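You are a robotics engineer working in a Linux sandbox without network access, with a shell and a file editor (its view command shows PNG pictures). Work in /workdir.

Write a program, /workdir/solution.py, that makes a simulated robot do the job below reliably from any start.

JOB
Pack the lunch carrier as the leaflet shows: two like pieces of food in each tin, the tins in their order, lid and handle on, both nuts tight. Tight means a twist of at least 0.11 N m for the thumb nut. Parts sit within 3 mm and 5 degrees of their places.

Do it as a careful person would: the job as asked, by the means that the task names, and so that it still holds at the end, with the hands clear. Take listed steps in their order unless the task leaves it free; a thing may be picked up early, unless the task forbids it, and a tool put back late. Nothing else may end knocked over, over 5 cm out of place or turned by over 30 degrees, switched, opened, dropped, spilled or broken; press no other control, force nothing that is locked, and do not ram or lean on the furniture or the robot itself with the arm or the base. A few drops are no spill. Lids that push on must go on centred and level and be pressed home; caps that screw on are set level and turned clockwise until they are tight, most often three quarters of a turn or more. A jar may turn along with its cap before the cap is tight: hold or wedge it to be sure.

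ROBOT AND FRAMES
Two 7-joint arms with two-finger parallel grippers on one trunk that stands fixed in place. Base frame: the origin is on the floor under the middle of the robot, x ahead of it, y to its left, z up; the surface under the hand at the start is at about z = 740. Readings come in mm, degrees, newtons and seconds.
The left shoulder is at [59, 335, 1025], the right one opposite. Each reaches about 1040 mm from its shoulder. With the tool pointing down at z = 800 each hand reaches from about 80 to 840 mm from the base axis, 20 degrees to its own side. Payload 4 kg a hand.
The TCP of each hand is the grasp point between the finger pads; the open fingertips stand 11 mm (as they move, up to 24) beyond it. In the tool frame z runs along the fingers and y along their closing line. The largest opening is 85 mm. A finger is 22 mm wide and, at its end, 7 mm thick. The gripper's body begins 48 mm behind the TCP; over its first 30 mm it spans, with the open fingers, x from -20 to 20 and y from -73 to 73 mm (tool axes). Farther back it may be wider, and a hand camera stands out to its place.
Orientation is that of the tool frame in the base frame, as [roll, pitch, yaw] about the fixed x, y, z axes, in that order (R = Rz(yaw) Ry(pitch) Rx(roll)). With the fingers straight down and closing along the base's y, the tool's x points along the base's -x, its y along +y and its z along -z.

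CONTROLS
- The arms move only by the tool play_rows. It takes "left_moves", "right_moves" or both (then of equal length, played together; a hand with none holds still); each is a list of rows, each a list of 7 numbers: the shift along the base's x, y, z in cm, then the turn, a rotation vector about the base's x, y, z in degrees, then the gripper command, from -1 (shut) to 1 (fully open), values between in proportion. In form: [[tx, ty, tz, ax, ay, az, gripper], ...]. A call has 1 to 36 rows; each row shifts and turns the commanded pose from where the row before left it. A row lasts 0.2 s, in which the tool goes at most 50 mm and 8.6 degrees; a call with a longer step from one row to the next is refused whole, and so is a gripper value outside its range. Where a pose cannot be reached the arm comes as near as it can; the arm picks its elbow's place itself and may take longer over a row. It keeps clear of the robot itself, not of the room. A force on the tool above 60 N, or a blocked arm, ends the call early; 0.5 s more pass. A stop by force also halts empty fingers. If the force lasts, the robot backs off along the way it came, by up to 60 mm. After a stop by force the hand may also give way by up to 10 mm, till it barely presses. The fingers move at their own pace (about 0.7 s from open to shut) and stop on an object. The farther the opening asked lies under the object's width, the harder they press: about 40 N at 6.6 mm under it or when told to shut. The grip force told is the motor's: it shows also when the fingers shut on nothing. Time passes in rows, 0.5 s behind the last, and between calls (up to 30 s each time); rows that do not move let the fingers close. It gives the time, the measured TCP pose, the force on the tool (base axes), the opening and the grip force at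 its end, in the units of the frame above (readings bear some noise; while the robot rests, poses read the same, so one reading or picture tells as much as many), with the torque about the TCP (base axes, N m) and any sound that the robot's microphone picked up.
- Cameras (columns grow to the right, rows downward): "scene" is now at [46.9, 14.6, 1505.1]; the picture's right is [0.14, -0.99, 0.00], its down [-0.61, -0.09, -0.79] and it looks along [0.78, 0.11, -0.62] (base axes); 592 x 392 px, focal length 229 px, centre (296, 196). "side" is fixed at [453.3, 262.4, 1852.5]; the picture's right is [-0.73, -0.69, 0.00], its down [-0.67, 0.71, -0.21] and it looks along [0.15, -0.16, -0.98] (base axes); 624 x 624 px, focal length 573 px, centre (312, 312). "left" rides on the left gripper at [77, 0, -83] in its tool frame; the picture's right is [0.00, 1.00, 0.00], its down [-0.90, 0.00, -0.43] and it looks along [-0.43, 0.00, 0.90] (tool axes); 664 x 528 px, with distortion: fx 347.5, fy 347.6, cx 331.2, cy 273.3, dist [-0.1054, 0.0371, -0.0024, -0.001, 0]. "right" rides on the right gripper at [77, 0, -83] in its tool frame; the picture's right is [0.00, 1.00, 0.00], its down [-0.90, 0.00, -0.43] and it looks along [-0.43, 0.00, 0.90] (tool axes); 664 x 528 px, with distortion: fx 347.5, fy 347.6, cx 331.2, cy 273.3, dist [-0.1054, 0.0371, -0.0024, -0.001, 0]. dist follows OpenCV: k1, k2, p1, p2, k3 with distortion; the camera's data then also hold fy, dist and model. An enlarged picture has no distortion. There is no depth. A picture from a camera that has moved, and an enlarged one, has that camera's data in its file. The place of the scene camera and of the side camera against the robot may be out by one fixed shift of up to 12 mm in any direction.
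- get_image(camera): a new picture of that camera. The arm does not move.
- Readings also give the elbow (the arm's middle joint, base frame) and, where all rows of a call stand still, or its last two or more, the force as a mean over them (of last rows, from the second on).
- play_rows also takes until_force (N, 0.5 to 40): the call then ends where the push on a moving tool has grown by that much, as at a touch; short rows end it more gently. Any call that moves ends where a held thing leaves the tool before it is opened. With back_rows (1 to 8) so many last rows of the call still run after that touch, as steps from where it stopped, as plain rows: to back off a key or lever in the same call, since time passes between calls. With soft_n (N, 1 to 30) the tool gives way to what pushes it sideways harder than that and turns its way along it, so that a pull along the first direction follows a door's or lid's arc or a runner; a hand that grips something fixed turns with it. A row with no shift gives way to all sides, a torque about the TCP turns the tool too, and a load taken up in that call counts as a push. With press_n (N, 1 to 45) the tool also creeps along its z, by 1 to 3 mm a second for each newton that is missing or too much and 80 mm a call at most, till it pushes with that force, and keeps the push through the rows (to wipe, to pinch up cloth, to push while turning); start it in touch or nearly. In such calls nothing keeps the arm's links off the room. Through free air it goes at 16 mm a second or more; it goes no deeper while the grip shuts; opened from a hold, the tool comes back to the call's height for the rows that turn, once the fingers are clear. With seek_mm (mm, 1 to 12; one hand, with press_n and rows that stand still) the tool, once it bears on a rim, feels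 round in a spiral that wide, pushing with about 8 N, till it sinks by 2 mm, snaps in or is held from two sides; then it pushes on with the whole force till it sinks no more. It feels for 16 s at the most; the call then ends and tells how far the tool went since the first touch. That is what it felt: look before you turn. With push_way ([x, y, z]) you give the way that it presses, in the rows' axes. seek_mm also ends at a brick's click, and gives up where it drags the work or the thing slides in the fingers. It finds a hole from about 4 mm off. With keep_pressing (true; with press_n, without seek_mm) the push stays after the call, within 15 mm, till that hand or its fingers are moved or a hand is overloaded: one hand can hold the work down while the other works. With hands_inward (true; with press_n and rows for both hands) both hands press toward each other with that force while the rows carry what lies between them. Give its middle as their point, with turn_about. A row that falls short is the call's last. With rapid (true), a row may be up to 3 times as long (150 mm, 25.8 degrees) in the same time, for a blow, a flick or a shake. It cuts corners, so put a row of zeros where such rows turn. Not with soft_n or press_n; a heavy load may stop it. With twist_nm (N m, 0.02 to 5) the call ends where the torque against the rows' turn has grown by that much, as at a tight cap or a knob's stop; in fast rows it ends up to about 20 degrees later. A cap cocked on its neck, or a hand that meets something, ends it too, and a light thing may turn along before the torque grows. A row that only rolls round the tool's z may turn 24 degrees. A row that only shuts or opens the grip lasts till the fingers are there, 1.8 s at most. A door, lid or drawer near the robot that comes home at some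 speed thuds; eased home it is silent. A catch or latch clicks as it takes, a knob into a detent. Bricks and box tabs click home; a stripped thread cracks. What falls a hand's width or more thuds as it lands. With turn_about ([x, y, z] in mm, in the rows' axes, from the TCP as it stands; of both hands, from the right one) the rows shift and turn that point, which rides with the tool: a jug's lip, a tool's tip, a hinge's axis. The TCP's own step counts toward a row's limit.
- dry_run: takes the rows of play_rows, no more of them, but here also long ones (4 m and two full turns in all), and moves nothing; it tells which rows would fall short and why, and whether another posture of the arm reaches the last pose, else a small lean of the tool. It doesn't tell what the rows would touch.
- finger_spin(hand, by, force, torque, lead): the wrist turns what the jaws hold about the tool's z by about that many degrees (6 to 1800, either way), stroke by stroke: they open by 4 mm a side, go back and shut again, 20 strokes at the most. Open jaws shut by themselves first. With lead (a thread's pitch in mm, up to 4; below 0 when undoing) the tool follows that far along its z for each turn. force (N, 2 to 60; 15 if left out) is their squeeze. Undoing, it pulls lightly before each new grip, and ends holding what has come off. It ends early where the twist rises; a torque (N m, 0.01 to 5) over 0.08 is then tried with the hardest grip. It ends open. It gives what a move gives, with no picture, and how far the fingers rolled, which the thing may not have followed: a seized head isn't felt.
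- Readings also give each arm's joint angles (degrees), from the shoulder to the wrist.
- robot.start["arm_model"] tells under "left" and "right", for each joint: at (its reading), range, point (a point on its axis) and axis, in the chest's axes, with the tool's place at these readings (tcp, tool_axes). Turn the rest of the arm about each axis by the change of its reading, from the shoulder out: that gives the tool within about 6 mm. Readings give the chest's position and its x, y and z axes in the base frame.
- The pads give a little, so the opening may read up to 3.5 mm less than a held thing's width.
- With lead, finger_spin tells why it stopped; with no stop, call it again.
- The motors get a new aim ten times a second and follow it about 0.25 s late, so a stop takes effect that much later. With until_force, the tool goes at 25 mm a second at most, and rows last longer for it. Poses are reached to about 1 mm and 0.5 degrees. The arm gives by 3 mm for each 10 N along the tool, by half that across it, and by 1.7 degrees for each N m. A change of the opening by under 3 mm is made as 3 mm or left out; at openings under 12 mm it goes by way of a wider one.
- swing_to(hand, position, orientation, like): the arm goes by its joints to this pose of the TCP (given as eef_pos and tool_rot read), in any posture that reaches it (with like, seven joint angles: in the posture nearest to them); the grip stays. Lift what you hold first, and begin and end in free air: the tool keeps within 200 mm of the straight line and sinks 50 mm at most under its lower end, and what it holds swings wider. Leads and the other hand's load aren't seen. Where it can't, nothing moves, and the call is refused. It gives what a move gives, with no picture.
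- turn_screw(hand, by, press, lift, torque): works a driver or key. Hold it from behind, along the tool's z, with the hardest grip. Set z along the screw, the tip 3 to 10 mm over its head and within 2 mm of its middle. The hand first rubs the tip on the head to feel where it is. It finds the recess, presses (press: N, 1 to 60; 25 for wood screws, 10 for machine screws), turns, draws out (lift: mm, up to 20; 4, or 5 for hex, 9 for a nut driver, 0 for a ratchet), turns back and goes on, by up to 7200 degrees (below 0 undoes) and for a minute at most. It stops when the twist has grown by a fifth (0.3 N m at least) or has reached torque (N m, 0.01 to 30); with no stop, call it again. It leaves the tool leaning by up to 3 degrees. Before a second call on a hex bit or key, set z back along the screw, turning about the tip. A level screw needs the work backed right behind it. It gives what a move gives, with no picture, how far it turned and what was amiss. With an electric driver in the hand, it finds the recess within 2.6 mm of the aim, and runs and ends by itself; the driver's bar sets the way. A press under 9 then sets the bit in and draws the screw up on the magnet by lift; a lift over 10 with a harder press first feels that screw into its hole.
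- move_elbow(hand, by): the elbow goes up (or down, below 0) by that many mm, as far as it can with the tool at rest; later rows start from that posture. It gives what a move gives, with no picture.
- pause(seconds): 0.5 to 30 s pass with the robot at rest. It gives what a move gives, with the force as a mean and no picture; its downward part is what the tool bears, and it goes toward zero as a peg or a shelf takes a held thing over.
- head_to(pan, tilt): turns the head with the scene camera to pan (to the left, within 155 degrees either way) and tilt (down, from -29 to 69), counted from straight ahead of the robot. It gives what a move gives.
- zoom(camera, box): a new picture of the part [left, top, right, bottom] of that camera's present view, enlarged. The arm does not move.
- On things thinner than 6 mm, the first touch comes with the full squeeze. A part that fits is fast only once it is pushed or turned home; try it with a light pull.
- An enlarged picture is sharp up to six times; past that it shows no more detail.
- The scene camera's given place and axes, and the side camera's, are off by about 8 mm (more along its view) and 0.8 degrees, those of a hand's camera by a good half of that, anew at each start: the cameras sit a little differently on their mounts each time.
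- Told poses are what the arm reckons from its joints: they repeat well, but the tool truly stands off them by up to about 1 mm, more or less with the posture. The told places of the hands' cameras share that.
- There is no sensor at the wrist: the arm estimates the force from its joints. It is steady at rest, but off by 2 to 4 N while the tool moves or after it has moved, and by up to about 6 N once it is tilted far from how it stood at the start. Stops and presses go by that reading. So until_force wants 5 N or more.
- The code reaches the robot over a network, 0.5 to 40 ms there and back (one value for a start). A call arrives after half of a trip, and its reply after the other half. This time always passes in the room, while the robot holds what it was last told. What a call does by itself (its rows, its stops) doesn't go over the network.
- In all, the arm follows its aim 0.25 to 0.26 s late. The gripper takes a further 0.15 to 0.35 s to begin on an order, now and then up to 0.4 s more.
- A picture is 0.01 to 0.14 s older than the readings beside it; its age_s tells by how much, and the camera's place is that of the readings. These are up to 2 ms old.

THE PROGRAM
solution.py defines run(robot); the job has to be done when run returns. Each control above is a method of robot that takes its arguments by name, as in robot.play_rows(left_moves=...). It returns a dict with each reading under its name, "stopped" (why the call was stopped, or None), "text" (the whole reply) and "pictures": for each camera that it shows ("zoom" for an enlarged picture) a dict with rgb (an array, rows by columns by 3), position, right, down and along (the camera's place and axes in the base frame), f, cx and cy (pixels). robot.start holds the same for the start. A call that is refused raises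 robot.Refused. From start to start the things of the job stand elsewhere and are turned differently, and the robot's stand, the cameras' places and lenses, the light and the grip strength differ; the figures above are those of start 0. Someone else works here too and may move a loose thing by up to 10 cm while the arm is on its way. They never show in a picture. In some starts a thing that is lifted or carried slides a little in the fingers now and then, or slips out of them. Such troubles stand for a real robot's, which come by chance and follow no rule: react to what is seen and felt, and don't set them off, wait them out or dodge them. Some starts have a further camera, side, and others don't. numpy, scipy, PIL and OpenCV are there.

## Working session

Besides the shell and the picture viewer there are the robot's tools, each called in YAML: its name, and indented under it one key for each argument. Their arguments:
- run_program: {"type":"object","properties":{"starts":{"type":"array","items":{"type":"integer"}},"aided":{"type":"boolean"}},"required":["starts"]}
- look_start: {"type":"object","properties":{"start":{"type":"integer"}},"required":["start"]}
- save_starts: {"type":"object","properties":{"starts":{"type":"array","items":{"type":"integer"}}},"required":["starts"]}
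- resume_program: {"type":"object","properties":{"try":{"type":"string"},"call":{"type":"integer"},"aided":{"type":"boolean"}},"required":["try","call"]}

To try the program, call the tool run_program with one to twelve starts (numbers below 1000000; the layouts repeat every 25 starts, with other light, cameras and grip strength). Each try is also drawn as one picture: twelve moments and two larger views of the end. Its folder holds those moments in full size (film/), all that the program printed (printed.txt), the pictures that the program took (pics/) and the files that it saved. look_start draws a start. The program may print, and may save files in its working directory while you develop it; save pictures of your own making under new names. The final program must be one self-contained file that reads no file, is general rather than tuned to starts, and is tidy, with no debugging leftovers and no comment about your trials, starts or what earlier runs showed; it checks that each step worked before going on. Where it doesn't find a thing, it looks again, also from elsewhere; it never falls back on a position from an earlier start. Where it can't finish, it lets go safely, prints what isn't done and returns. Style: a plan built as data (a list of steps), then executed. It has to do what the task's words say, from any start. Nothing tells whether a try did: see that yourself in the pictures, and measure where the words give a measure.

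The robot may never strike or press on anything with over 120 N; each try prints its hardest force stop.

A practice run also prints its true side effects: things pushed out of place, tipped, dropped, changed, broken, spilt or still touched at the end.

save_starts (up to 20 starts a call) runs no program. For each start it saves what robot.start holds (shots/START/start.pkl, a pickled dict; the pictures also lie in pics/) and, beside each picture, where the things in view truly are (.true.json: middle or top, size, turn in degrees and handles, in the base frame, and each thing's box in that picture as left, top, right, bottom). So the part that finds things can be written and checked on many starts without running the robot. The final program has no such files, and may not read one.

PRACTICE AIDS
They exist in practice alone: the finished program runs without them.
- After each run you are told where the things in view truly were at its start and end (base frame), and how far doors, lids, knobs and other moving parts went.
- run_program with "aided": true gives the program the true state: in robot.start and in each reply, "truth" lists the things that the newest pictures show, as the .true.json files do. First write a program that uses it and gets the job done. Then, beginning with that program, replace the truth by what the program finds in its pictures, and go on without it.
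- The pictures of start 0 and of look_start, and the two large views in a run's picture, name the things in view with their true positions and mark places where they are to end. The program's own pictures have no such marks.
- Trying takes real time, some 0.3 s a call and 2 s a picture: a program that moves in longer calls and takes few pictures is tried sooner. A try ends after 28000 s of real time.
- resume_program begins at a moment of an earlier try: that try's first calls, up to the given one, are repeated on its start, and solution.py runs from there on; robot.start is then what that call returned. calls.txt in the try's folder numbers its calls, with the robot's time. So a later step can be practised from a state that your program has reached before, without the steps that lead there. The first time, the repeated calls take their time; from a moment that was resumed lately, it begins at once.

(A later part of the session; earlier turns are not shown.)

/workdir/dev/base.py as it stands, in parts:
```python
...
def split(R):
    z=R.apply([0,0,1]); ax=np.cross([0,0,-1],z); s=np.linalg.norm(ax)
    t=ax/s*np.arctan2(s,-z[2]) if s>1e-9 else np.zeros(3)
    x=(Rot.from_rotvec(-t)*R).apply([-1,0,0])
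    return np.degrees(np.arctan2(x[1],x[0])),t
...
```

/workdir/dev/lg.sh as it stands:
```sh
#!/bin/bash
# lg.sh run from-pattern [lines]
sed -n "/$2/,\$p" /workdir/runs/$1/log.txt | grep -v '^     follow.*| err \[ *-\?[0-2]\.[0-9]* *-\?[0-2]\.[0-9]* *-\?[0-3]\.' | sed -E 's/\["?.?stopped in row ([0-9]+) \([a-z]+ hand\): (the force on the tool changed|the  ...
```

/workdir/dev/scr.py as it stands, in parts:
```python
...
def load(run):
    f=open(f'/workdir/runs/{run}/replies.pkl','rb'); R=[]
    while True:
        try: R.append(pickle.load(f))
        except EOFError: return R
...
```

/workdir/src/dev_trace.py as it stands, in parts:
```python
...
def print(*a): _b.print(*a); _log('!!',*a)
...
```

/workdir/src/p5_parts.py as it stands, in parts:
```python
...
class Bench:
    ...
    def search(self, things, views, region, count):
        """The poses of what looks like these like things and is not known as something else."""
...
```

View /workdir/runs/022_start12/film.png

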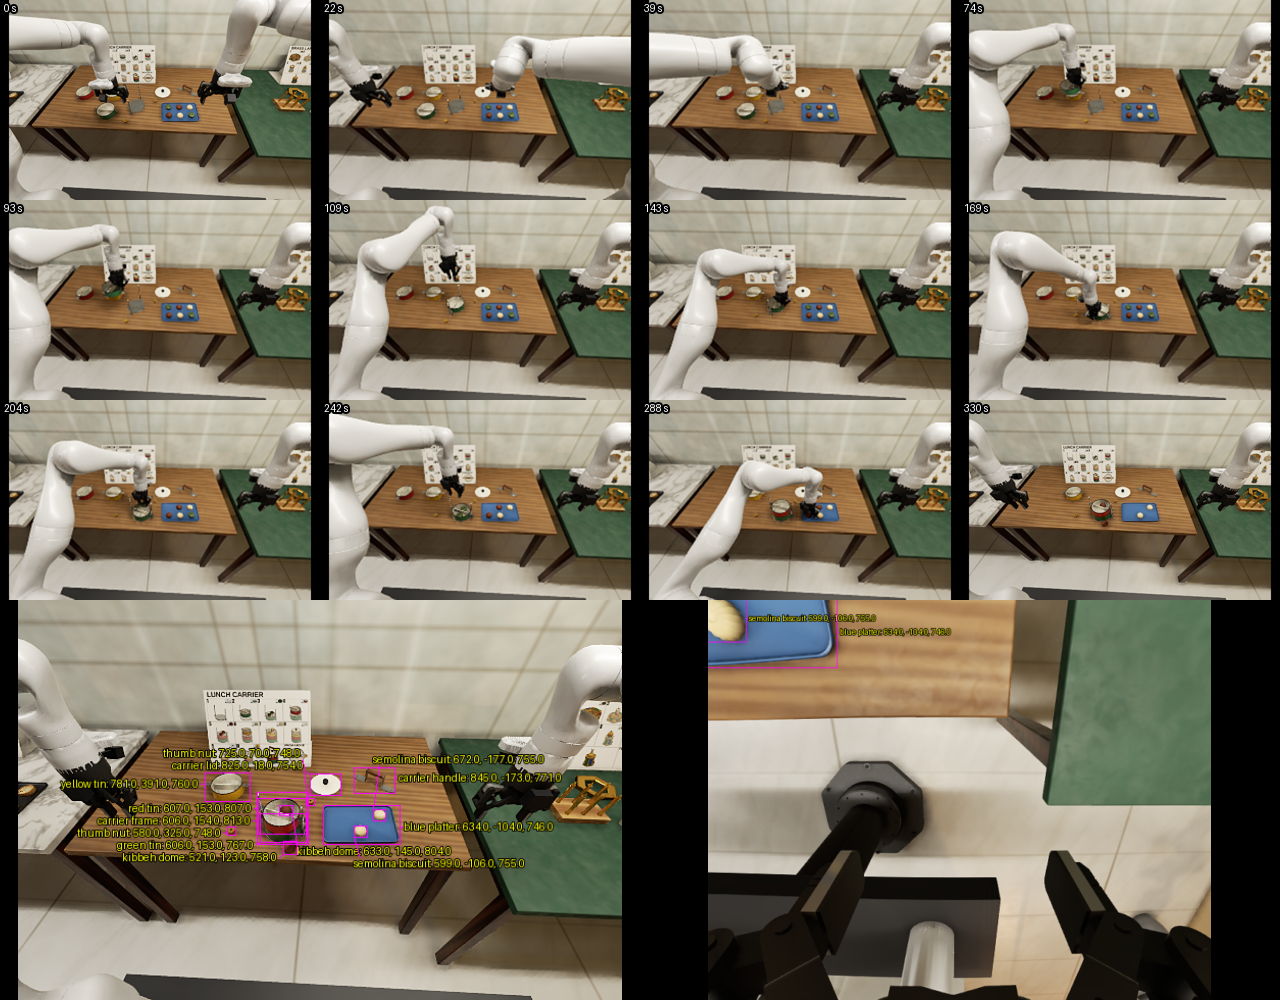

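```bash
cd /workdir && dev/lg.sh 022_start3 '== pack the vine leaf #99' 22 | tail -17; echo ....; dev/lg.sh 022_start3 '== pack the yellow tin #184' 60 | tail -52 | grep -v "^ look.*d\[ *-\?0[ .]" ; grep -h -E "held thing|heard" runs/021_start*/log.txt | sed -E 's/ +/ /g' | cut -c1-200; grep -c . runs/021_start*/printed.txt; cat runs/021_start*/printed.txt | cut -c1-150
```

```text
 approach <lambd v2 q0.87 [ 607.5 -139.9 744. ] y165.0 t0.0 d[ 0 0 0][0. 0 0.] | err [-0.5 0.1 -0.5] yaw -16.0 ttilt 0
 #105 l 207.0 n25 [ 605.8 -139.1 764.7] [-179.9 -5.9 -15. ] [0. 0.4 2.2] g 56.4 0.0 uf5 STOP23 the force on the tool changed
 #106 l 207.9 n2 [ 605.4 -139.8 767.2] [179.7 -6.2 -15. ] [0.3 0.1 0.7] g 56.4 0.0 
 #107 l 210.0 n2 [ 605.4 -139.9 767.8] [179.8 -6.1 -15. ] [0.1 0.2 0.8] g 43.6 1.7 STOP2 the held thing left
 #108 l 211.8 n4 [ 605. -139.7 792.6] [179.7 -6.2 -14.9] [ 0 -0.1 0 ] g 39.6 0.1 
 look <lambd v1 q0.22 [ 607. -140.3 766. ] y165.0 t0.1 d[0 0 -0.6][0 0 0] | err [ 0 -1.3 21.5] yaw -16.0 ttilt 0
 look <lambd v1 q0.28 [ 607.8 -140.5 759.1] y165.0 t0.1 d[0 0 -0.5][ 0 0 0] | err [ 0.8 -1.5 14.6] yaw -16.0 ttilt 0
!! pack the vine leaf: the vine leaf is not in the hand
 #110 l 214.2 n8 [ 575.6 -112.8 1030.8] [179.7 -6.3 -14.9] [-0.4 0.7 -0.7] g 39.6 0.0 
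 #111 l 218.1 n0 [ 429.6 480.6 1019.8] [-179.9 0 0. ] [ 0.1 -0.2 -0.5] g 39.6 0.0 
== pack the vine leaf #111 t218.1 cpu21
 #112 l 223.1 n19 [ 584.1 -122. 1000.3] [-180. -5.8 -14.7] [-0.9 0.2 0 ] g 56.4 0.0 
 #114 l 225.9 n11 [ 604.6 -137.4 815. ] [179.9 -6.1 -15.2] [ 0.5 -0.9 1.9] g 56.8 0.1 
 approach <lambd v1 q0.82 [ 607. -138.4 744. ] y165.1 t0.0 d[-0.2 0.3 0 ][0 0 0.] | err [ 0 0.6 -0.5] yaw -15.9 ttilt 0
 approach <lambd v2 q0.88 [ 607. -138.4 744. ] y165.1 t0.0 d[ 0 -0.1 0 ][0. 0 0.] | err [ 0 0.6 -0.5] yaw -15.9 ttilt 0
 #116 l 231.3 n25 [ 604.4 -137.8 764.7] [-180. -6.1 -14.7] [-1.8 0.5 3.6] g 56.8 0.4 uf5 STOP24 the force on the tool changed
 #117 l 232.3 n2 [ 605.2 -137.4 767.7] [179.9 -6.1 -14.7] [-1.7 0.9 1. ] g 56.8 0.0 
....
 #192 l 360.4 n4 [730.4 420.9 801.2] [179.8 -0.1 91.1] [-0.8 0 -1.5] g 4.4 19.0 
 #194 l 364.7 n18 [699.6 145.4 940.1] [179.6 0.4 69.6] [ 0.8 0.3 -1.3] g 4.4 19.6 
 #196 l 367.3 n9 [565.8 220.7 901. ] [179.5 0.1 69.1] [-1.6 0.6 -0.5] g 4.4 19.5 
 look tin_sh v1 q0.58 [619.3 198.7 863.3] y66.1 t2.1 d[-1.2 0.3 -1.8][-0.6 1.9 -2.8] | err [-0.6 0.5 3.8] yaw 0.1 ttilt 0
 aim shape v2 q0.67 [620.1 199.6 740.1] y69.1 t0.0 d[ 0 0. 0][0 0 0.1] | err [ 0.1 -0.4 0.1] yaw 0.1 ttilt 0
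 aim rods_s v2 q0.60 [620.1 199.6 740.1] y68.9 t0.0 d[ 0.1 0 0 ][ 0 0. -0.2] | err [ 0.1 -0.4 0.1] yaw -0.1 ttilt 0
 #198 l 370.0 n9 [566.5 220.2 891.2] [179.5 -0.2 70.1] [-0.9 1.3 2.9] g 4.4 19.5 uf5 
 look tin_sh v1 q0.59 [622.8 202.5 850.6] y71.0 t6.6 d[ 2.7 -0.5 0.7][-1.8 -5.9 1.7] | err [-0.6 0.6 -0.5] yaw 4.0 ttilt 7
 look tin_sh v1 q0.76 [622.9 203.1 850.6] y67.7 t7.6 d[-1.3 -0.4 0.5][-0.9 1.8 -1.4] | err [-0.4 0.8 -0.6] yaw 0.7 ttilt 7
 #200 l 371.2 n3 [565. 219.8 905.9] [179.7 0.1 70. ] [-0.1 1. -1.5] g 4.4 19.5 
!! pack the yellow tin: the yellow tin did not go in
 #201 l 372.8 n5 [564.5 220.3 999.9] [179.8 0.1 69.9] [-1.3 0.2 -0.6] g 4.4 19.0 
== pack the yellow tin #202 t372.8 cpu27
 #204 l 375.5 n9 [671.2 160. 946. ] [-179.5 7.7 71.7] [-0.4 -0.1 -0.3] g 4.4 19.7 
 #206 l 377.9 n8 [566.2 221. 905.7] [-179.8 7.8 71.1] [ 0.3 0 -0.5] g 4.4 19.8 
 aim shape v2 q0.70 [619.6 199.6 739.9] y68.5 t0.0 d[0 0 0.][0 0 0.] | err [ 0.6 -0.4 -0.1] yaw -0.5 ttilt 0
 aim rods_s v2 q0.60 [619.2 199.9 739.9] y68.7 t0.0 d[0.1 0.5 0 ][0 0 0.2] | err [ 0.2 -0.1 -0.1] yaw -0.3 ttilt 0
 #208 l 380.5 n9 [565.1 220.5 889.5] [-179.7 7.8 71.6] [-0.9 0.3 0.5] g 4.4 19.6 uf5 
 #210 l 382.5 n6 [565. 220.4 868.7] [-179.6 7.6 71.5] [-1.4 -0.1 1.1] g 4.4 19.0 uf8 STOP6 the force on the tool changed
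 #212 l 384.1 n2 [565. 220.4 868.8] [-179.6 7.6 71.5] [-1.4 0.1 1.2] g 20.0 0.0 
 #213 l 386.7 n10 [622. 204.8 961.2] [-179.8 7.4 71.4] [-1.1 0.4 0.1] g 20.0 0.0 
 inspect tin_sh v1 q0.74 [619. 199.4 826.8] y68.7 t0.0 d[0 -0.1 -0.1][0. 0 0.] | err [ 0 0.4 -0.2] yaw -0.3 ttilt 0
 inspect tin_sh v1 q0.74 [619. 199.3 826.7] y68.7 t0.1 d[-0.1 0 -0.1][ 0 0.1 0 ] | err [0 0.4 -0.3] yaw -0.3 ttilt 0
 inspect shape v1 q0.72 [619. 199.4 739.8] y68.7 t0.0 d[-0.5 0 -0.1][0 0 0.] | err [ 0 -0.6 -0.2] yaw -0.3 ttilt 0
== pack the biscuit #214 t386.7 cpu28
 #215 l 388.0 n2 [ 621.7 204.7 1000. ] [-179.9 7.4 71.4] [ 0.7 -0.9 -0.2] g 20.0 0.0 
 #216 l 392.9 n19 [592. -61.1 999.6] [-179.8 0 -30.1] [-1. 0.3 -0.9] g 56.0 0.0 
 #218 l 395.8 n11 [594.9 -66. 814.2] [179.9 0 -30.1] [ 0.1 -1.2 -0.4] g 56.0 0.1 
 approach <lambd v1 q0.84 [594.4 -66.4 744. ] y150.0 t0.0 d[-0.2 0.1 0 ][ 0 0 0] | err [ 0.4 0.6 0 ] yaw 9.0 ttilt 0
 approach <lambd v2 q0.88 [594.3 -66.3 744. ] y150.0 t0.0 d[ 0.1 0 0 ][ 0 0 0.] | err [ 0.3 0.7 0 ] yaw 9.0 ttilt 0
 #220 l 401.1 n25 [594.2 -66.2 763.7] [-180. 0 -29.6] [0. 0.3 2.9] g 56.0 0.4 uf5 STOP24 the force on the tool changed
 #221 l 402.1 n2 [594.4 -66.2 766.4] [-180. 0 -30.1] [ 0.5 0.2 -0.1] g 56.0 0.1 
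 #222 l 403.4 n2 [594.4 -66.2 766.4] [-180. 0 -30.1] [ 0.5 0.2 -0.1] g 42.0 1.2 
 #223 l 404.8 n4 [594.8 -66.1 791.5] [-180. 0 -30.1] [ 0.9 0.3 -0.4] g 42.0 1.5 
 #93 l 177.3 n9 [581.1 107.1 821.1] [177.5 -14. -53.7] [-0.1 0.1 -1.2] Tz -0.15 g 40.2 0.1 j7 10.0 ['stopped in row 9 (left hand): the held thing left the tool; the commanded pose is now the measured 
!! pack the vine leaf: the left arm stopped in row 9 (left hand): the held thing left the tool; the commanded pose is now the measured one
 #135 l 251.2 n2 [ 597.1 -179.1 769.9] [-179.9 -11.6 -29.9] [ 0.3 -1. -1.3] Tz 0.02 g 39.7 0.0 j7 -23.1 ['stopped in row 2 (left hand): the held thing left the tool; the commanded pose is now the meas
 #53 l 104.4 n4 [596.2 263.6 792.7] [-180. -0.1 0.2] [-0.1 -0.2 -1.3] Tz 0.3 g 19.6 0.1 j7 -26.0 ['stopped in row 4 (left hand): the held thing left the tool; the commanded pose is now the measured on
!! draw the carrier near: the left arm stopped in row 4 (left hand): the held thing left the tool; the commanded pose is now the measured one
runs/021_start0/printed.txt:5
runs/021_start12/printed.txt:5
runs/021_start19/printed.txt:5
runs/021_start3/printed.txt:7
pack the vine leaf: the left arm stopped in row 9 (left hand): the held thing left the tool; the commanded pose is now the measured one
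pack the vine leaf: the vine leaf is not in the hand
pack the vine leaf: the vine leaf has been moved
pack the vine leaf: the vine leaf has been moved
Not done: pack the vine leaf; pack the vine leaf; pack the red tin
pack the green tin: the green tin has been moved
pack the vine leaf: the vine leaf does not sit right
pack the vine leaf: the vine leaf does not sit right
pack the red tin: the red tin did not go in
The lunch carrier is packed.
pack the vine leaf: the vine leaf did not go in
pack the vine leaf: the vine leaf did not go in
pack the vine leaf: the vine leaf did not go in
pack the vine leaf: the vine leaf did not go in
Not done: pack the vine leaf; pack the vine leaf; pack the red tin
draw the carrier near: the left arm stopped in row 4 (left hand): the held thing left the tool; the commanded pose is now the measured one
draw the carrier near: the nut is not in the hand
pack the vine leaf: the vine leaf does not sit right
pack the vine leaf: not seen: vine leaf
pack the vine leaf: not seen: vine leaf
pack the vine leaf: not seen: vine leaf
Not done: pack the vine leaf; pack the vine leaf; pack the red tin
```

```bash
cd /workdir && dev/lg.sh 022_start3 '#192 l' 16; echo ....; dev/lg.sh 022_start12 '#31 l' 58
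```

```text
 #192 l 360.4 n4 [730.4 420.9 801.2] [179.8 -0.1 91.1] [-0.8 0 -1.5] g 4.4 19.0 
 look tin_sh v1 q0.87 [788.5 422. 765. ] y91.1 t0.3 d[-0.2 0.4 0.2][ 0.2 -0.1 -0.3] | err [-0.4 0 0 ] yaw 0.1 ttilt 0
 look tin_sh v1 q0.87 [788.5 422. 765. ] y91.1 t0.3 d[-0.2 0.4 0.1][ 0.2 -0.1 -0.3] | err [-0.4 0 0 ] yaw 0.1 ttilt 0
 #194 l 364.7 n18 [699.6 145.4 940.1] [179.6 0.4 69.6] [ 0.8 0.3 -1.3] g 4.4 19.6 
 look tin_sh v1 q0.86 [753.9 124.9 904.2] y69.5 t0.4 d[0 0.2 0.1][ 0.2 0 -0.1] | err [0. 0 0.7] yaw -0.5 ttilt 0
 look tin_sh v1 q0.86 [753.9 124.9 904.2] y69.5 t0.4 d[0 0.2 0.1][ 0.1 0 -0.1] | err [0. 0 0.7] yaw -0.5 ttilt 0
 #196 l 367.3 n9 [565.8 220.7 901. ] [179.5 0.1 69.1] [-1.6 0.6 -0.5] g 4.4 19.5 
 look tin_sh v1 q0.58 [619.3 198.7 863.3] y66.1 t2.1 d[-1.2 0.3 -1.8][-0.6 1.9 -2.8] | err [-0.6 0.5 3.8] yaw 0.1 ttilt 0
 look tin_sh v1 q0.72 [620.1 199.5 859.6] y68.2 t0.1 d[-0.2 -0.2 0.5][-0.2 -0.2 -0.7] | err [0.1 0.5 0.1] yaw 2.2 ttilt 0
 aim shape v2 q0.67 [620.1 199.6 740.1] y69.1 t0.0 d[ 0 0. 0][0 0 0.1] | err [ 0.1 -0.4 0.1] yaw 0.1 ttilt 0
 aim rods_s v2 q0.60 [620.1 199.6 740.1] y68.9 t0.0 d[ 0.1 0 0 ][ 0 0. -0.2] | err [ 0.1 -0.4 0.1] yaw -0.1 ttilt 0
 #198 l 370.0 n9 [566.5 220.2 891.2] [179.5 -0.2 70.1] [-0.9 1.3 2.9] g 4.4 19.5 uf5 
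 look tin_sh v1 q0.59 [622.8 202.5 850.6] y71.0 t6.6 d[ 2.7 -0.5 0.7][-1.8 -5.9 1.7] | err [-0.6 0.6 -0.5] yaw 4.0 ttilt 7
 look tin_sh v1 q0.76 [622.9 203.1 850.6] y67.7 t7.6 d[-1.3 -0.4 0.5][-0.9 1.8 -1.4] | err [-0.4 0.8 -0.6] yaw 0.7 ttilt 7
 #200 l 371.2 n3 [565. 219.8 905.9] [179.7 0.1 70. ] [-0.1 1. -1.5] g 4.4 19.5 
!! pack the yellow tin: the yellow tin did not go in
....
 #31 l 66.7 n2 [668.1 392.6 776.8] [-180. -0.4 88.3] [-1.5 -0.6 -0.3] g 4.3 20.0 
 #32 l 68.0 n4 [668.1 392.4 801.6] [-179.8 -0.4 88.3] [-0.7 -0.9 -1.3] g 4.3 20.3 
 look tin_sh v1 q0.92 [609.7 394.4 765.2] y87.0 t0.2 d[ 0.9 -0.8 -0.2][-0.2 -0.2 -1.2] | err [ 0.7 -0.7 0.2] yaw -0.0 ttilt 0
 look tin_sh v1 q0.91 [609.5 394.4 765.1] y87.0 t0.3 d[ 0.9 -0.6 1.7][0 -0.2 -1.2] | err [ 0.6 -0.7 0.1] yaw 0.0 ttilt 0
 #34 l 73.7 n25 [660.1 282.2 942.7] [179.8 0 -15. ] [ 0.2 -0.8 -2.3] g 4.3 20.6 
 look tin_sh v1 q0.86 [675. 338.3 906.1] y-16.3 t0.6 d[0 -0.3 0.1][-0.3 0 0 ] | err [ 0.1 -0.6 1.6] yaw -0.3 ttilt 1
 look tin_sh v1 q0.86 [675. 338.3 906. ] y-16.3 t0.6 d[0 -0.2 0.1][-0.3 0 0. ] | err [ 0.1 -0.5 1.5] yaw -0.3 ttilt 1
 #36 l 76.3 n9 [658.8 146.5 901.6] [-179.5 -0.2 -15.5] [-0.5 0.1 -1. ] g 4.0 20.1 
 look tin_sh v1 q0.60 [674.8 202.7 863.8] y-16.0 t0.4 d[ 0.4 0 -1.9][-0.2 -0.3 0.7] | err [-0.3 -0.3 1.3] yaw 5.0 ttilt 0
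 look tin_sh v1 q0.59 [674.8 202.8 863.7] y-16.4 t0.3 d[ 0.4 0.1 0 ][-0.1 -0.3 0.3] | err [-0.3 -0.2 1.2] yaw 4.6 ttilt 0
 aim frame_ v2 q0.81 [674.4 203.2 740.4] y163.6 t0.0 d[ 0.1 0 -0.3][0. 0 0.] | err [ 0.4 -0.8 0.4] yaw 0.6 ttilt 0
 aim rods_s v2 q0.70 [674.1 203.6 740.4] y164.0 t0.0 d[ 0.4 -0.3 0 ][0. 0 0.4] | err [ 0.1 -0.4 0.4] yaw 1.0 ttilt 0
 #38 l 78.5 n9 [659. 147.7 896.2] [-178.6 -0.2 -15.4] [-0.9 -0.1 0.3] g 4.0 19.6 uf5 STOP7 the force on the tool changed
 look tin_sh v1 q0.57 [675.1 204.8 860. ] y-15.9 t1.7 d[-0.1 0.4 0.7][0.8 0.1 0.1] | err [-0.2 0.2 2.5] yaw 5.1 ttilt 2
 look tin_sh v1 q0.58 [673.2 205.3 858.1] y-17.2 t5.1 d[0.7 0.3 0.8][-0.6 -0.6 -1.4] | err [0.1 0.7 0.5] yaw 3.8 ttilt 2
 #40 l 79.5 n2 [657.9 146.9 903. ] [-180. 0.5 -15.4] [-0.4 0.4 -1.4] g 4.0 20.1 
!! pack the green tin: the green tin did not go in
 #41 l 81.0 n5 [ 657.9 146.5 1000.3] [-179.9 0.5 -15.4] [-0.1 -0.2 -1.5] g 4.0 19.9 
 look tin_sh v1 q0.59 [673.3 202.8 962. ] y-16.2 t0.6 d[0 -0.1 -0.7][-0.5 0 -0.3] | err [-0.5 -0.2 1.5] yaw 4.8 ttilt 1
 look tin_sh v1 q0.56 [673.3 202.8 962. ] y-15.4 t0.6 d[ 0 -0.1 -0.7][-0.6 -0.1 0.5] | err [-0.5 -0.2 1.5] yaw 5.6 ttilt 1
== pack the green tin #42 t81.0 cpu17
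 look tin_sh v1 q0.59 [673.2 202.8 961.9] y-16.2 t0.6 d[0 0 0][0 0 0] | err [-0.5 -0.1 1.4] yaw 4.8 ttilt 1
 look tin_sh v1 q0.59 [673.2 202.8 961.9] y-16.2 t0.6 d[-0.1 0 0 ][0 0.1 0 ] | err [-0.5 -0.1 1.4] yaw 4.8 ttilt 1
 #44 l 83.5 n9 [658.8 267.5 942.7] [-179.7 -0.1 -15.4] [-0.1 -0.1 -0.4] g 4.0 20.2 
 look tin_sh v1 q0.58 [674.5 323.9 904.5] y-16.1 t0.1 d[0 0 -0.1][0 0 0.] | err [-0.5 -0.1 1. ] yaw 4.9 ttilt 0
 look tin_sh v1 q0.57 [674.5 323.9 904.6] y-16.1 t0.1 d[0 0 -0.1][0 0 0.1] | err [-0.5 -0.1 1.1] yaw 4.9 ttilt 0
 #46 l 85.9 n8 [658.3 147.2 904. ] [-179.8 0 -15.9] [-0.5 -0.7 -0.3] g 4.0 20.1 
 look tin_sh v1 q0.59 [674.5 203.3 865.7] y-16.8 t0.2 d[ 0 0 0][0 0 -0.1] | err [-0.5 0.4 1.2] yaw 4.2 ttilt 0
 look tin_sh v1 q0.59 [674.4 203.4 865.7] y-16.8 t0.2 d[ 0 0 0][0 0 -0.1] | err [-0.5 0.4 1.2] yaw 4.2 ttilt 0
 aim frame_ v2 q0.80 [674.4 203.3 740.1] y163.6 t0.0 d[ 0.1 -0.1 0 ][0. 0 0.1] | err [ 0.4 -0.7 0.1] yaw 0.6 ttilt 0
 aim rods_s v2 q0.68 [674.2 203.5 740.1] y163.8 t0.0 d[ 0.3 -0.2 0 ][0. 0 0.2] | err [ 0.2 -0.5 0.1] yaw 0.8 ttilt 0
 #48 l 88.3 n10 [658.8 146.5 896.5] [-178.9 0 -15.4] [-0.1 -1.2 0.6] g 4.0 19.4 uf5 STOP8 the force on the tool changed
 look tin_sh v1 q0.57 [674.7 203.5 859.9] y-15.9 t1.3 d[0.1 0.2 0.8][ 0.7 -0.2 0.4] | err [0.5 0 1.4] yaw 5.1 ttilt 1
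 look tin_sh v1 q0.90 [674.7 203.1 860.2] y-20.4 t1.2 d[ 2.8 -0.1 1.3][ 0.8 -6. -4.2] | err [ 0.5 -0.3 1.7] yaw 0.6 ttilt 1
 #50 l 89.3 n2 [658.2 147.7 902.9] [179.8 0.2 -15.4] [-0.3 -0.4 -1.7] g 4.0 20.5 
!! pack the green tin: the green tin did not go in
 #51 l 90.8 n5 [ 658.6 147.3 1000.9] [179.7 -0.1 -15.3] [ 0.1 -0.7 -1. ] g 4.0 20.3 
 look tin_sh v1 q0.85 [674.3 202.9 962.6] y-20.4 t0.8 d[ 0.1 -0.2 -0.7][-0.5 -0.3 -0.1] | err [ 0.3 -0.8 1.6] yaw 0.6 ttilt 1
 look tin_sh v1 q0.85 [674.3 202.9 962.6] y-20.4 t0.8 d[ 0.1 -0.2 -0.7][-0.5 -0.3 -0.1] | err [ 0.3 -0.8 1.6] yaw 0.6 ttilt 1
== pack the green tin #52 t90.8 cpu18
 look tin_sh v1 q0.86 [674.3 202.8 962.6] y-20.4 t0.9 d[ 0 -0.1 0 ][-0.1 0 0 ] | err [ 0.2 -0.9 1.6] yaw 0.6 ttilt 1
 look tin_sh v1 q0.86 [674.3 202.8 962.6] y-20.4 t0.9 d[ 0 0 0.][0 0 0] | err [ 0.2 -0.9 1.6] yaw 0.6 ttilt 1
 #54 l 93.3 n9 [647.5 266.4 941.4] [-179.3 0.2 -11.1] [-0.5 0.1 -1.7] g 4.0 19.9 
 look tin_sh v1 q0.86 [658.9 323.6 904.1] y-16.2 t0.2 d[0 0 0][-0.1 0 0. ] | err [-0.1 -0.5 0.6] yaw -0.2 ttilt 0
 look tin_sh v1 q0.86 [658.9 323.6 904.1] y-16.2 t0.2 d[-0.1 0 0 ][-0.1 0 0. ] | err [-0.1 -0.5 0.6] yaw -0.2 ttilt 0
 #56 l 95.7 n8 [663.2 146.5 903.3] [-179.4 0.4 -11.1] [-0.5 -0.5 -1.1] g 4.0 19.3 
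 look tin_sh v1 q0.90 [674.5 203.6 865.8] y-16.2 t0.2 d[ 0 0 0][0 0 0] | err [-0.4 -0.4 1.8] yaw -0.2 ttilt 0
 look tin_sh v1 q0.90 [674.5 203.6 865.8] y-16.2 t0.2 d[ 0 0 0][0 0 0] | err [-0.4 -0.4 1.8] yaw -0.2 ttilt 0
 aim frame_ v2 q0.81 [674.4 203. 740.3] y163.6 t0.0 d[ 0.1 -0.1 0.2][0. 0 0.1] | err [ 0.4 -1. 0.3] yaw 0.6 ttilt 0
 aim rods_s v2 q0.74 [673.9 203.5 740.3] y164.1 t0.0 d[ 0.7 -0.3 0 ][0. 0 0.5] | err [-0.1 -0.5 0.3] yaw 1.1 ttilt 0
 #58 l 98.4 n10 [662.2 145.3 886. ] [-179.4 0.4 -11.1] [ 0.5 -0.1 -1.7] g 4.0 19.7 uf5 
 look tin_sh v1 q0.84 [673.5 202.4 848.5] y-16.2 t0.2 d[0 0 0][0. 0 0.] | err [-0.4 -0.6 1.5] yaw -0.2 ttilt 0
 look tin_sh v1 q0.84 [673.5 202.4 848.5] y-16.2 t0.2 d[0 0 0][0 0 0.] | err [-0.4 -0.6 1.5] yaw -0.2 ttilt 0
 #60 l 103.7 n22 [662.4 145.5 785.4] [-179.5 0.1 -10.8] [-0.3 -0.6 0.9] g 4.0 20.2 uf8 STOP22 the force on the tool changed
 look tin_sh v1 q0.83 [673.7 202.5 747.9] y-15.9 t0.3 d[ 0.1 -0.1 0.2][0 -0.2 -0.1] | err [-0.4 -0.4 0.9] yaw 0.1 ttilt 0
 look tin_sh v1 q0.83 [673.7 202.5 747.9] y-15.9 t0.3 d[ 0.1 -0.1 0.2][0 -0.2 -0.1] | err [-0.4 -0.4 0.9] yaw 0.1 ttilt 0
 #62 l 105.0 n2 [662.4 145.5 785.4] [-179.5 0.1 -10.8] [ 0.1 -0.9 0.4] g 20.1 0.1 
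 #63 l 108.0 n12 [685.1 198.9 961.7] [-179.5 0.1 -10.8] [-1.2 0 -0.1] g 20.1 0.0 
```

```bash
cd /workdir && ls shots/0/pics start0/pics; python3 - <<'EOF'
import json,glob
for f in glob.glob('/workdir/shots/0/pics/*side*.true.json')+glob.glob('/workdir/start0/pics/*side*.json'):
    d=json.load(open(f)); print(f,list(d))
    for k,v in d.items():
        if k=='things': print(v[2]); print([t['name'] for t in v])
        else: print(k,str(v)[:900])
EOF
```

```text
shots/0/pics:
000_left.json
000_left.png
000_left.true.json
000_right.json
000_right.png
000_right.true.json
000_scene.json
000_scene.png
000_scene.true.json
000_side.json
000_side.png
000_side.true.json

start0/pics:
000_left.json
000_left.png
000_right.json
000_right.png
000_scene.json
000_scene.png
000_side.json
000_side.png
/workdir/shots/0/pics/000_side.true.json ['time_s', 'things']
time_s 0.0
{'name': 'stuffed vine leaf', 'centre': [575.0, -245.0, 755.0], 'size': [43.0, 43.0, 22.0], 'yaw': -10.0, 'tilt': 0, 'foot_top_z': [744.0, 765.0], 'box': [430, 197, 451, 218]}
['carrier frame', 'green tin', 'stuffed vine leaf', 'stuffed vine leaf', 'red tin', 'kibbeh dome', 'kibbeh dome', 'yellow tin', 'semolina biscuit', 'semolina biscuit', 'carrier lid', 'carrier handle', 'thumb nut', 'thumb nut', 'blue platter']
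/workdir/start0/pics/000_side.json ['position', 'right', 'down', 'along', 'f', 'cx', 'cy', 'age_s']
position [453.3, 262.4, 1852.5]
right [-0.7251, -0.6886, 0.0]
down [-0.6725, 0.7082, -0.2148]
along [0.1479, -0.1557, -0.9767]
f 573.0
cx 312.0
cy 312.0
age_s 0.081
```

View /workdir/start0/pics/000_side.png

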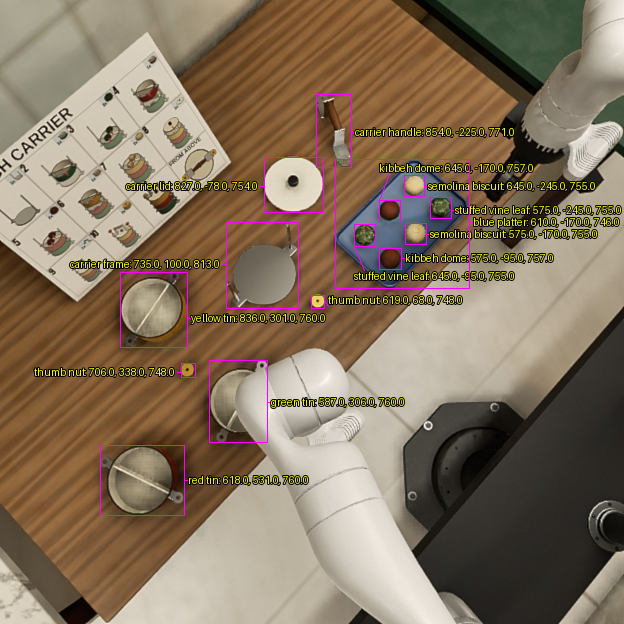

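```bash
cd /workdir && python3 - <<'EOF'
import re,glob
for f in sorted(glob.glob('runs/022_start*/log.txt')):
    cur=None; out=[]
    for l in open(f):
        if l.startswith('=='): cur=l.split()[3] if any(w in l for w in('vine','kibbeh','biscuit')) else None; got=False
        m=re.search(r' n4 .* g ([\d.]+) ([\d.]+) ',l)
        if cur and m and not got and float(m[1])<46: out.append(f'{cur[:3]} {m[1]}/{m[2]}'); got=True
    print(f[5:16],*out,sep=' | ')
EOF
dev/lg.sh 022_start19 '== pack the handle #242' 75 | tail -62 | awk '!(/^ look/ && (++n%2==0))' | head -44
```

```text
022_start0/ | vin 39.8/1.1 | vin 39.8/0.0 | kib 42.1/2.2 | kib 40.2/0.1 | kib 42.1/1.3 | bis 42.5/4.0 | bis 42.5/3.7 | bis 42.5/1.4
022_start12 | vin 39.7/0.9 | vin 39.7/0.6 | kib 41.9/1.9 | kib 41.5/1.8
022_start19 | vin 39.6/0.7 | vin 38.7/1.3 | kib 42.0/2.0 | kib 41.1/5.5 | bis 42.5/2.7 | bis 42.5/4.3
022_start3/ | vin 40.0/1.5 | vin 39.6/0.1 | vin 39.6/1.8 | kib 42.4/1.8 | kib 42.4/2.5 | bis 42.0/1.5 | bis 42.0/2.6
 look handle v1 q0.90 [646.2 167.6 907.2] y-101.9 t0.2 d[0. 0.1 0.1][ 0.2 0 0 ] | err [ 0.1 -0.4 0.7] yaw 0.1 ttilt 0
 #254 r 455.1 n8 [570.8 253.7 951.7] [172.7 -24.3 78.5] [-1.2 0.8 -1.2] g 18.5 44.0 
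 look handle v1 q0.82 [572.1 257.6 892.5] y-102.0 t0.5 d[0 -0.2 0.1][-0.2 0 -0.1] | err [ 0.4 -0.4 0 ] yaw -0.0 ttilt 1
 aim shape v2 q0.83 [572.3 257.4 738.8] y-101.8 t0.0 d[1.4 0 0. ][ 0 0 -1.4] | err [-0.7 -1.6 -1.2] yaw -0.8 ttilt 0
 aim rods_s v2 q0.65 [572.5 258.2 738.8] y-101.4 t0.0 d[-0.8 0 0 ][0 0 0.5] | err [-0.5 -0.8 -1.2] yaw -0.4 ttilt 0
 #256 r 457.8 n10 [571.1 254. 934.1] [172.2 -24.4 79.2] [-0.9 1.8 0.5] g 18.5 44.1 uf5 
 look handle v1 q0.76 [572.9 257.9 874.9] y-101.6 t0.1 d[ 0 0.1 0 ][ 0.1 -0.1 -0.1] | err [-0.1 0 0.9] yaw 0.4 ttilt 0
 #258 r 459.0 n3 [571.2 254.8 930.1] [171.9 -24.6 79.4] [-0.8 0.6 6.6] g 18.5 43.9 uf8 
 look handle v1 q0.73 [573.2 258.4 870.8] y-101.8 t0.4 d[ 0.4 -0.1 -0.1][-0.1 -0.4 -0.2] | err [ 0.1 -0.4 -0.2] yaw 0.2 ttilt 0
 #260 r 460.4 n4 [569.8 253.8 944.2] [172.4 -24.1 79.4] [ 0 0.2 -2. ] g 18.5 43.3 
!! pack the handle: the right arm fell short
 #261 r 461.5 n3 [ 570. 253.8 1000. ] [172.7 -23.7 79.1] [ 0 0.8 -0.7] g 18.5 43.7 
 look handle v1 q0.91 [572.3 259.5 939.3] y-101.9 t1.9 d[0.3 0.3 0.6][ 0.4 0.1 -0.5] | err [0.1 0.4 1.3] yaw 0.1 ttilt 2
== pack the handle #262 t461.5 cpu32
 look handle v1 q0.91 [572.1 259. 941.2] y-101.8 t1.5 d[0 0.2 0 ][0.2 0 0.1] | err [-0.1 0.2 3.2] yaw 0.2 ttilt 2
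 #264 r 463.8 n8 [661.9 191.1 964.1] [172.7 -22.2 79.6] [-0.5 0.8 -1.8] g 18.5 44.1 
 look handle v1 q0.90 [663.9 194.7 905. ] y-101.2 t0.5 d[0 0.3 -0.2][0.3 0 0.1] | err [ 0.7 -0.2 1.5] yaw -0.2 ttilt 0
 #266 r 466.1 n8 [571.2 254. 952.6] [173.4 -22.3 78.2] [-1.1 1.9 -2.3] g 18.5 43.8 
 look handle v1 q0.87 [572.5 257.9 893.5] y-102.4 t0.4 d[0 -0.1 0 ][-0.3 0 -0.1] | err [ 0.8 -0.2 1.5] yaw -0.4 ttilt 1
 aim shape v2 q0.85 [572.2 257.5 738. ] y-102.1 t0.0 d[-0.1 0 0.1][ 0 0 0.1] | err [-0.8 -1.5 -2. ] yaw -1.1 ttilt 0
 aim rods_s v2 q0.60 [572.2 257.7 738. ] y-102.0 t0.0 d[-0.2 0 0 ][ 0 0 0.1] | err [-0.8 -1.3 -2. ] yaw -1.0 ttilt 0
 #268 r 468.4 n11 [570.8 254.5 943.6] [172.9 -22.4 79.3] [1.5 2.1 0.6] g 18.5 43.7 uf5 STOP8 the force on the tool changed
 look handle v1 q0.86 [572.5 257.8 884.4] y-101.7 t0.5 d[ 0.6 0.1 -0.1][ 0 -0.7 -0.1] | err [0.5 0 0.9] yaw 0.3 ttilt 0
 #270 r 469.4 n2 [570. 252.9 950.4] [173.2 -21.9 78.4] [-0.7 0.5 -1.1] g 18.5 43.5 
!! pack the handle: the handle did not go in
 #271 r 470.5 n3 [ 569.8 253.4 1000.2] [173.2 -21.9 78.4] [-0.3 1.7 -1.8] g 18.5 43.6 
 look handle v1 q0.89 [571.3 256.9 941.1] y-102.5 t0.4 d[-0.7 -0.1 0.1][0 0.7 -0.1] | err [0.4 0 0.1] yaw -0.5 ttilt 0
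== pack the handle #272 t470.5 cpu32
 look handle v1 q0.88 [571.3 256.9 941.1] y-102.5 t0.4 d[ 0 0 0.][0 0 0] | err [0.4 0 0.6] yaw -0.5 ttilt 0
 #274 r 472.8 n8 [662.9 190.7 964.1] [173.1 -22.1 78.8] [-0.3 1.6 -1.6] g 18.5 43.7 
 look handle v1 q0.88 [664.6 194.3 905. ] y-102.0 t0.1 d[ 0 0.2 0 ][0.3 0 0.1] | err [0.5 0.3 1.5] yaw -0.0 ttilt 0
 #276 r 475.1 n8 [570.7 254.7 952.2] [173.2 -21.9 78.8] [-0.7 0.4 -1.4] g 18.5 43.9 
 look handle v1 q0.85 [572.2 258.2 893. ] y-102.1 t0.3 d[0 -0.2 -0.1][-0.2 0 -0.1] | err [0.3 0.3 0.5] yaw -0.1 ttilt 0
 aim shape v2 q0.86 [572.2 257.6 738.7] y-102.2 t0.0 d[-0.1 0.2 0.3][ 0 0 0.1] | err [-0.8 -1.4 -1.3] yaw -1.2 ttilt 0
 aim rods_s v2 q0.67 [572.5 258.1 738.7] y-101.8 t0.0 d[-0.6 0.2 0 ][0 0 0.5] | err [-0.5 -0.9 -1.3] yaw -0.8 ttilt 0
 #278 r 477.8 n10 [571.3 253.8 934.7] [173.3 -22.4 78.9] [-0.3 2.5 0.7] g 18.5 44.1 uf5 
 look handle v1 q0.77 [572.8 258. 875.6] y-102.0 t0.6 d[-0.2 0 0. ][0 0.3 0 ] | err [-0.1 -0.3 2.1] yaw 0.0 ttilt 1
 #280 r 479.3 n3 [570.9 254.7 930.2] [172.7 -22.3 79.3] [-0.4 0.3 2.3] g 18.5 44.0 uf8 STOP3 the force on the tool changed
 look handle v1 q0.72 [572.3 258.1 874. ] y-102.1 t2.6 d[ 0.2 -0.1 -0.1][-0.1 0 0 ] | err [0.6 1.5 3. ] yaw -0.1 ttilt 0
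 #282 r 480.7 n2 [571. 254.7 930.1] [173.2 -22.1 79.1] [-0.6 -0.5 0.5] g 45.1 0.1 
 #283 r 482.6 n7 [548.6 202.3 963.1] [173.2 -22.1 79.1] [ 0.1 1.4 -0.1] g 45.1 0.1 
 inspect handle v1 q0.79 [572.7 258. 870.6] y-101.7 t0.0 d[0.1 0 0.9][ 0 0 0.1] | err [ 0.7 0 -0.4] yaw 0.3 ttilt 0
 inspect handle v1 q0.79 [572.7 257.9 870.8] y-101.7 t0.2 d[0.1 0 0.3][ 0.1 -0.1 0 ] | err [ 0.7 0 -0.2] yaw 0.3 ttilt 0
 inspect shape v1 q0.73 [572.6 257.8 739.4] y-101.7 t0.0 d[0.2 0.2 0.7][0 0 0.1] | err [-0.4 -1.2 -0.6] yaw -0.7 ttilt 0
```

```bash
cd /workdir && dev/lg.sh 022_start0 '== pack the nut #301' 48 | tail -40 | awk '!(/^ look/ && (++n%2==0))'; grep -B4 "!! tighten" runs/022_start19/log.txt | sed -E 's/ +/ /g' | cut -c1-170 | head -12
```

```text
 #309 l 541.2 n4 [665.5 250. 792.9] [179.6 -22. 0 ] [ 1.3 -0.7 -1.7] g 25.0 22.9 
 look nut_sh v1 q0.69 [671.3 249.9 765.6] y179.8 t0.2 d[-0.1 0.1 0.3][0 -0.1 0 ] | err [ 0.3 -1.1 0.6] yaw 0.8 ttilt 0
 #311 l 546.6 n24 [651.5 184.1 977. ] [179.7 -22.5 -96.5] [ 0.6 -0.6 -0.9] g 25.0 23.1 
 look nut_sh v1 q0.88 [650.7 178.2 950.1] y83.4 t0.2 d[0. 0 0.3][0 -0.1 0 ] | err [-0.3 -0.8 0.6] yaw 1.4 ttilt 0
 #313 l 548.7 n7 [635.9 167.2 919.3] [179.7 -22.1 -96. ] [ 0.5 0.1 -0.9] g 25.0 22.9 
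 look nut_sh v1 q0.88 [635.2 161.4 892.6] y83.8 t0.4 d[0 0 0.2][ 0 -0.1 0 ] | err [ 0.2 -0.6 0.6] yaw 0.8 ttilt 0
 aim shape v2 q0.81 [608.2 91.6 739.5] y68.3 t0.0 d[0.3 0.1 0.1][ 0 0 1.1] | err [-0.8 -0.4 -0.5] yaw 0.3 ttilt 0
 aim <lambd v2 q0.45 [607.7 91.2 739.5] y68.3 t0.0 d[-0.6 0.3 0 ][0 0 0.] | err [ 26.7 -10.8 -12. ] yaw 29.3 ttilt 0
 #315 l 550.7 n9 [637.1 166.9 912.1] [179.6 -22. -96.5] [-0.4 0 -1.7] g 25.0 23.8 uf5 STOP7 the force on the tool changed
 look nut_sh v1 q0.88 [636.3 161.1 885.6] y83.4 t0.5 d[0 0 0.2][0 -0.1 0 ] | err [0.3 0.1 1.6] yaw 1.4 ttilt 0
 #317 l 551.7 n2 [635.4 166.4 920.7] [179.8 -22.6 -96.6] [ 0.1 -0.5 -1. ] g 25.0 23.2 
!! pack the nut: the nut did not go in
 #318 l 553.0 n4 [635.8 166.6 999.7] [179.8 -22.6 -96.6] [ 0.1 -0.3 -0.7] g 25.0 23.6 
 look nut_sh v1 q0.86 [635. 160.5 973.4] y83.3 t0.1 d[0 0 0.1][0 -0.1 0 ] | err [ 0 -0.5 1.4] yaw 1.3 ttilt 0
== pack the nut #319 t553.0 cpu34
 look nut_sh v1 q0.86 [635. 160.5 973.4] y83.3 t0.1 d[0 0 0.1][0 0 0] | err [ 0 -0.5 1.4] yaw 1.3 ttilt 0
 #321 l 554.9 n6 [650.4 181.3 976.4] [179.4 -22.6 -96.5] [0.5 0.9 0 ] g 25.0 23.5 
 look nut_sh v1 q0.90 [649.5 175.2 950.2] y83.3 t0.3 d[0 0 0.1][0 0 0] | err [ 0.5 -0.8 1.2] yaw 1.3 ttilt 0
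 #323 l 557.0 n7 [636.1 167.8 919.4] [179.5 -22.5 -96. ] [-1.5 0.3 0.4] g 25.0 23.1 
 look nut_sh v1 q0.87 [635.3 161.8 893.3] y83.8 t0.2 d[ 0 0 0.][ 0 0 0] | err [ 0.3 -1.3 1.3] yaw 0.8 ttilt 0
 aim shape v2 q0.81 [607.9 91.7 739.6] y68.8 t0.0 d[-0.1 0 -0.2][ 0 0 -0.1] | err [-1.1 -0.3 -0.4] yaw 0.8 ttilt 0
 aim <lambd v2 q0.57 [607.8 91.5 739.6] y68.8 t0.0 d[-0.2 0 0. ][0 0 0.] | err [-27.2 9.5 -11.9] yaw 68.8 ttilt 0
 #325 l 559.5 n10 [636.8 168.3 908.4] [179.6 -22.6 -96. ] [-0.3 -0.8 2.2] g 25.0 22.9 uf5 STOP9 the force on the tool changed
 look nut_sh v1 q0.90 [636. 162.1 882.4] y83.8 t0.1 d[-0.1 0 0.1][0 -0.1 0 ] | err [ 0 -0.9 1.4] yaw 0.8 ttilt 0
 #327 l 560.9 n2 [635.8 168.2 908.5] [179.6 -22.6 -96. ] [0.5 1.2 1.2] g 33.1 0.1 
 #328 l 563.4 n10 [ 643.7 225.1 1007.5] [179.6 -22.6 -96. ] [-1.1 -0.2 -2.4] g 33.1 0.0 
 inspect nut_sh v1 q0.85 [635.9 162.3 880.6] y83.8 t0.0 d[0.2 0.2 0 ][ 0 0. 0] | err [-0.1 -0.7 -0.4] yaw 0.8 ttilt 0
 inspect nut_sh v1 q0.85 [635.9 162.3 881.2] y83.8 t0.2 d[ 0 0 0.7][ 0.1 0.2 0 ] | err [-0.1 -0.7 0.2] yaw 0.8 ttilt 0
 inspect shape v1 q0.89 [607.9 92.2 739.7] y69.3 t0.0 d[0.6 0.2 0.1][ 0 0 -1.] | err [-1.1 -0.8 -0.3] yaw 0.3 ttilt 0
== run the first nut down #329 t563.4 cpu34
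 #330 l 566.0 n10 [ 605.6 100.4 1020.2] [-179.9 0.3 -70.5] [-0.3 0.4 -1.2] g 33.1 0.1 
 #724 l 1042.5 n4 [588.2 332.6 902.5] [ 179.9 -0.1 -111.4] [0.4 0.7 0.9] Tz 0.13 g 24.9 26.2 j7 130.8 
 #725 l 1043.9 n2 [588.2 332.5 901.2] [ 179.9 -0.1 -111.4] [ 0. -0.8 -0.7] Tz 0.02 g 32.8 0.0 j7 130.9 
 gauge nut_sh v1 q0.39 [588.2 332.8 875. ] y-101.2 t0.0 d[-0.1 0.1 0.2][ 0. 0. -0.] | err [ 0.2 -0.2 0. ] yaw -30.2 ttilt 0
 gauge shape v1 q0.76 [571.5 258.4 739.2] y-102.3 t0.0 d[-0. 0. -0.9][-0. -0. -0.4] | err [-0.5 -0.6 -0.8] yaw -0.3 ttilt 0
!! tighten the second nut: the nut is not where it was
--
 #786 l 1118.4 n4 [590.5 332.3 903.1] [ 179.9 0.3 -113.1] [ 2.7 2.7 -0.9] Tz 0.21 g 24.4 24.3 j7 110.5 
 #787 l 1119.7 n2 [590.5 332.3 903.1] [ 179.9 0.3 -113.6] [ 1.2 2. -0.3] Tz 0.01 g 33.2 0.0 j7 110.9 
 gauge nut_sh v1 q0.39 [590.6 332.7 875.4] y-101.7 t0.0 d[-0. 0.5 0.2][-0. 0. -0.] | err [-0.4 -0.3 0.4] yaw -19.7 ttilt 0
 gauge shape v1 q0.74 [571.1 259.3 739.3] y-104.5 t0.0 d[-0.3 0.4 -1.1][-0. -0. 0.2] | err [-0.9 -0.7 -0.7] yaw -0.5 ttilt 0
!! tighten the second nut: the nut is not where it was
--
```

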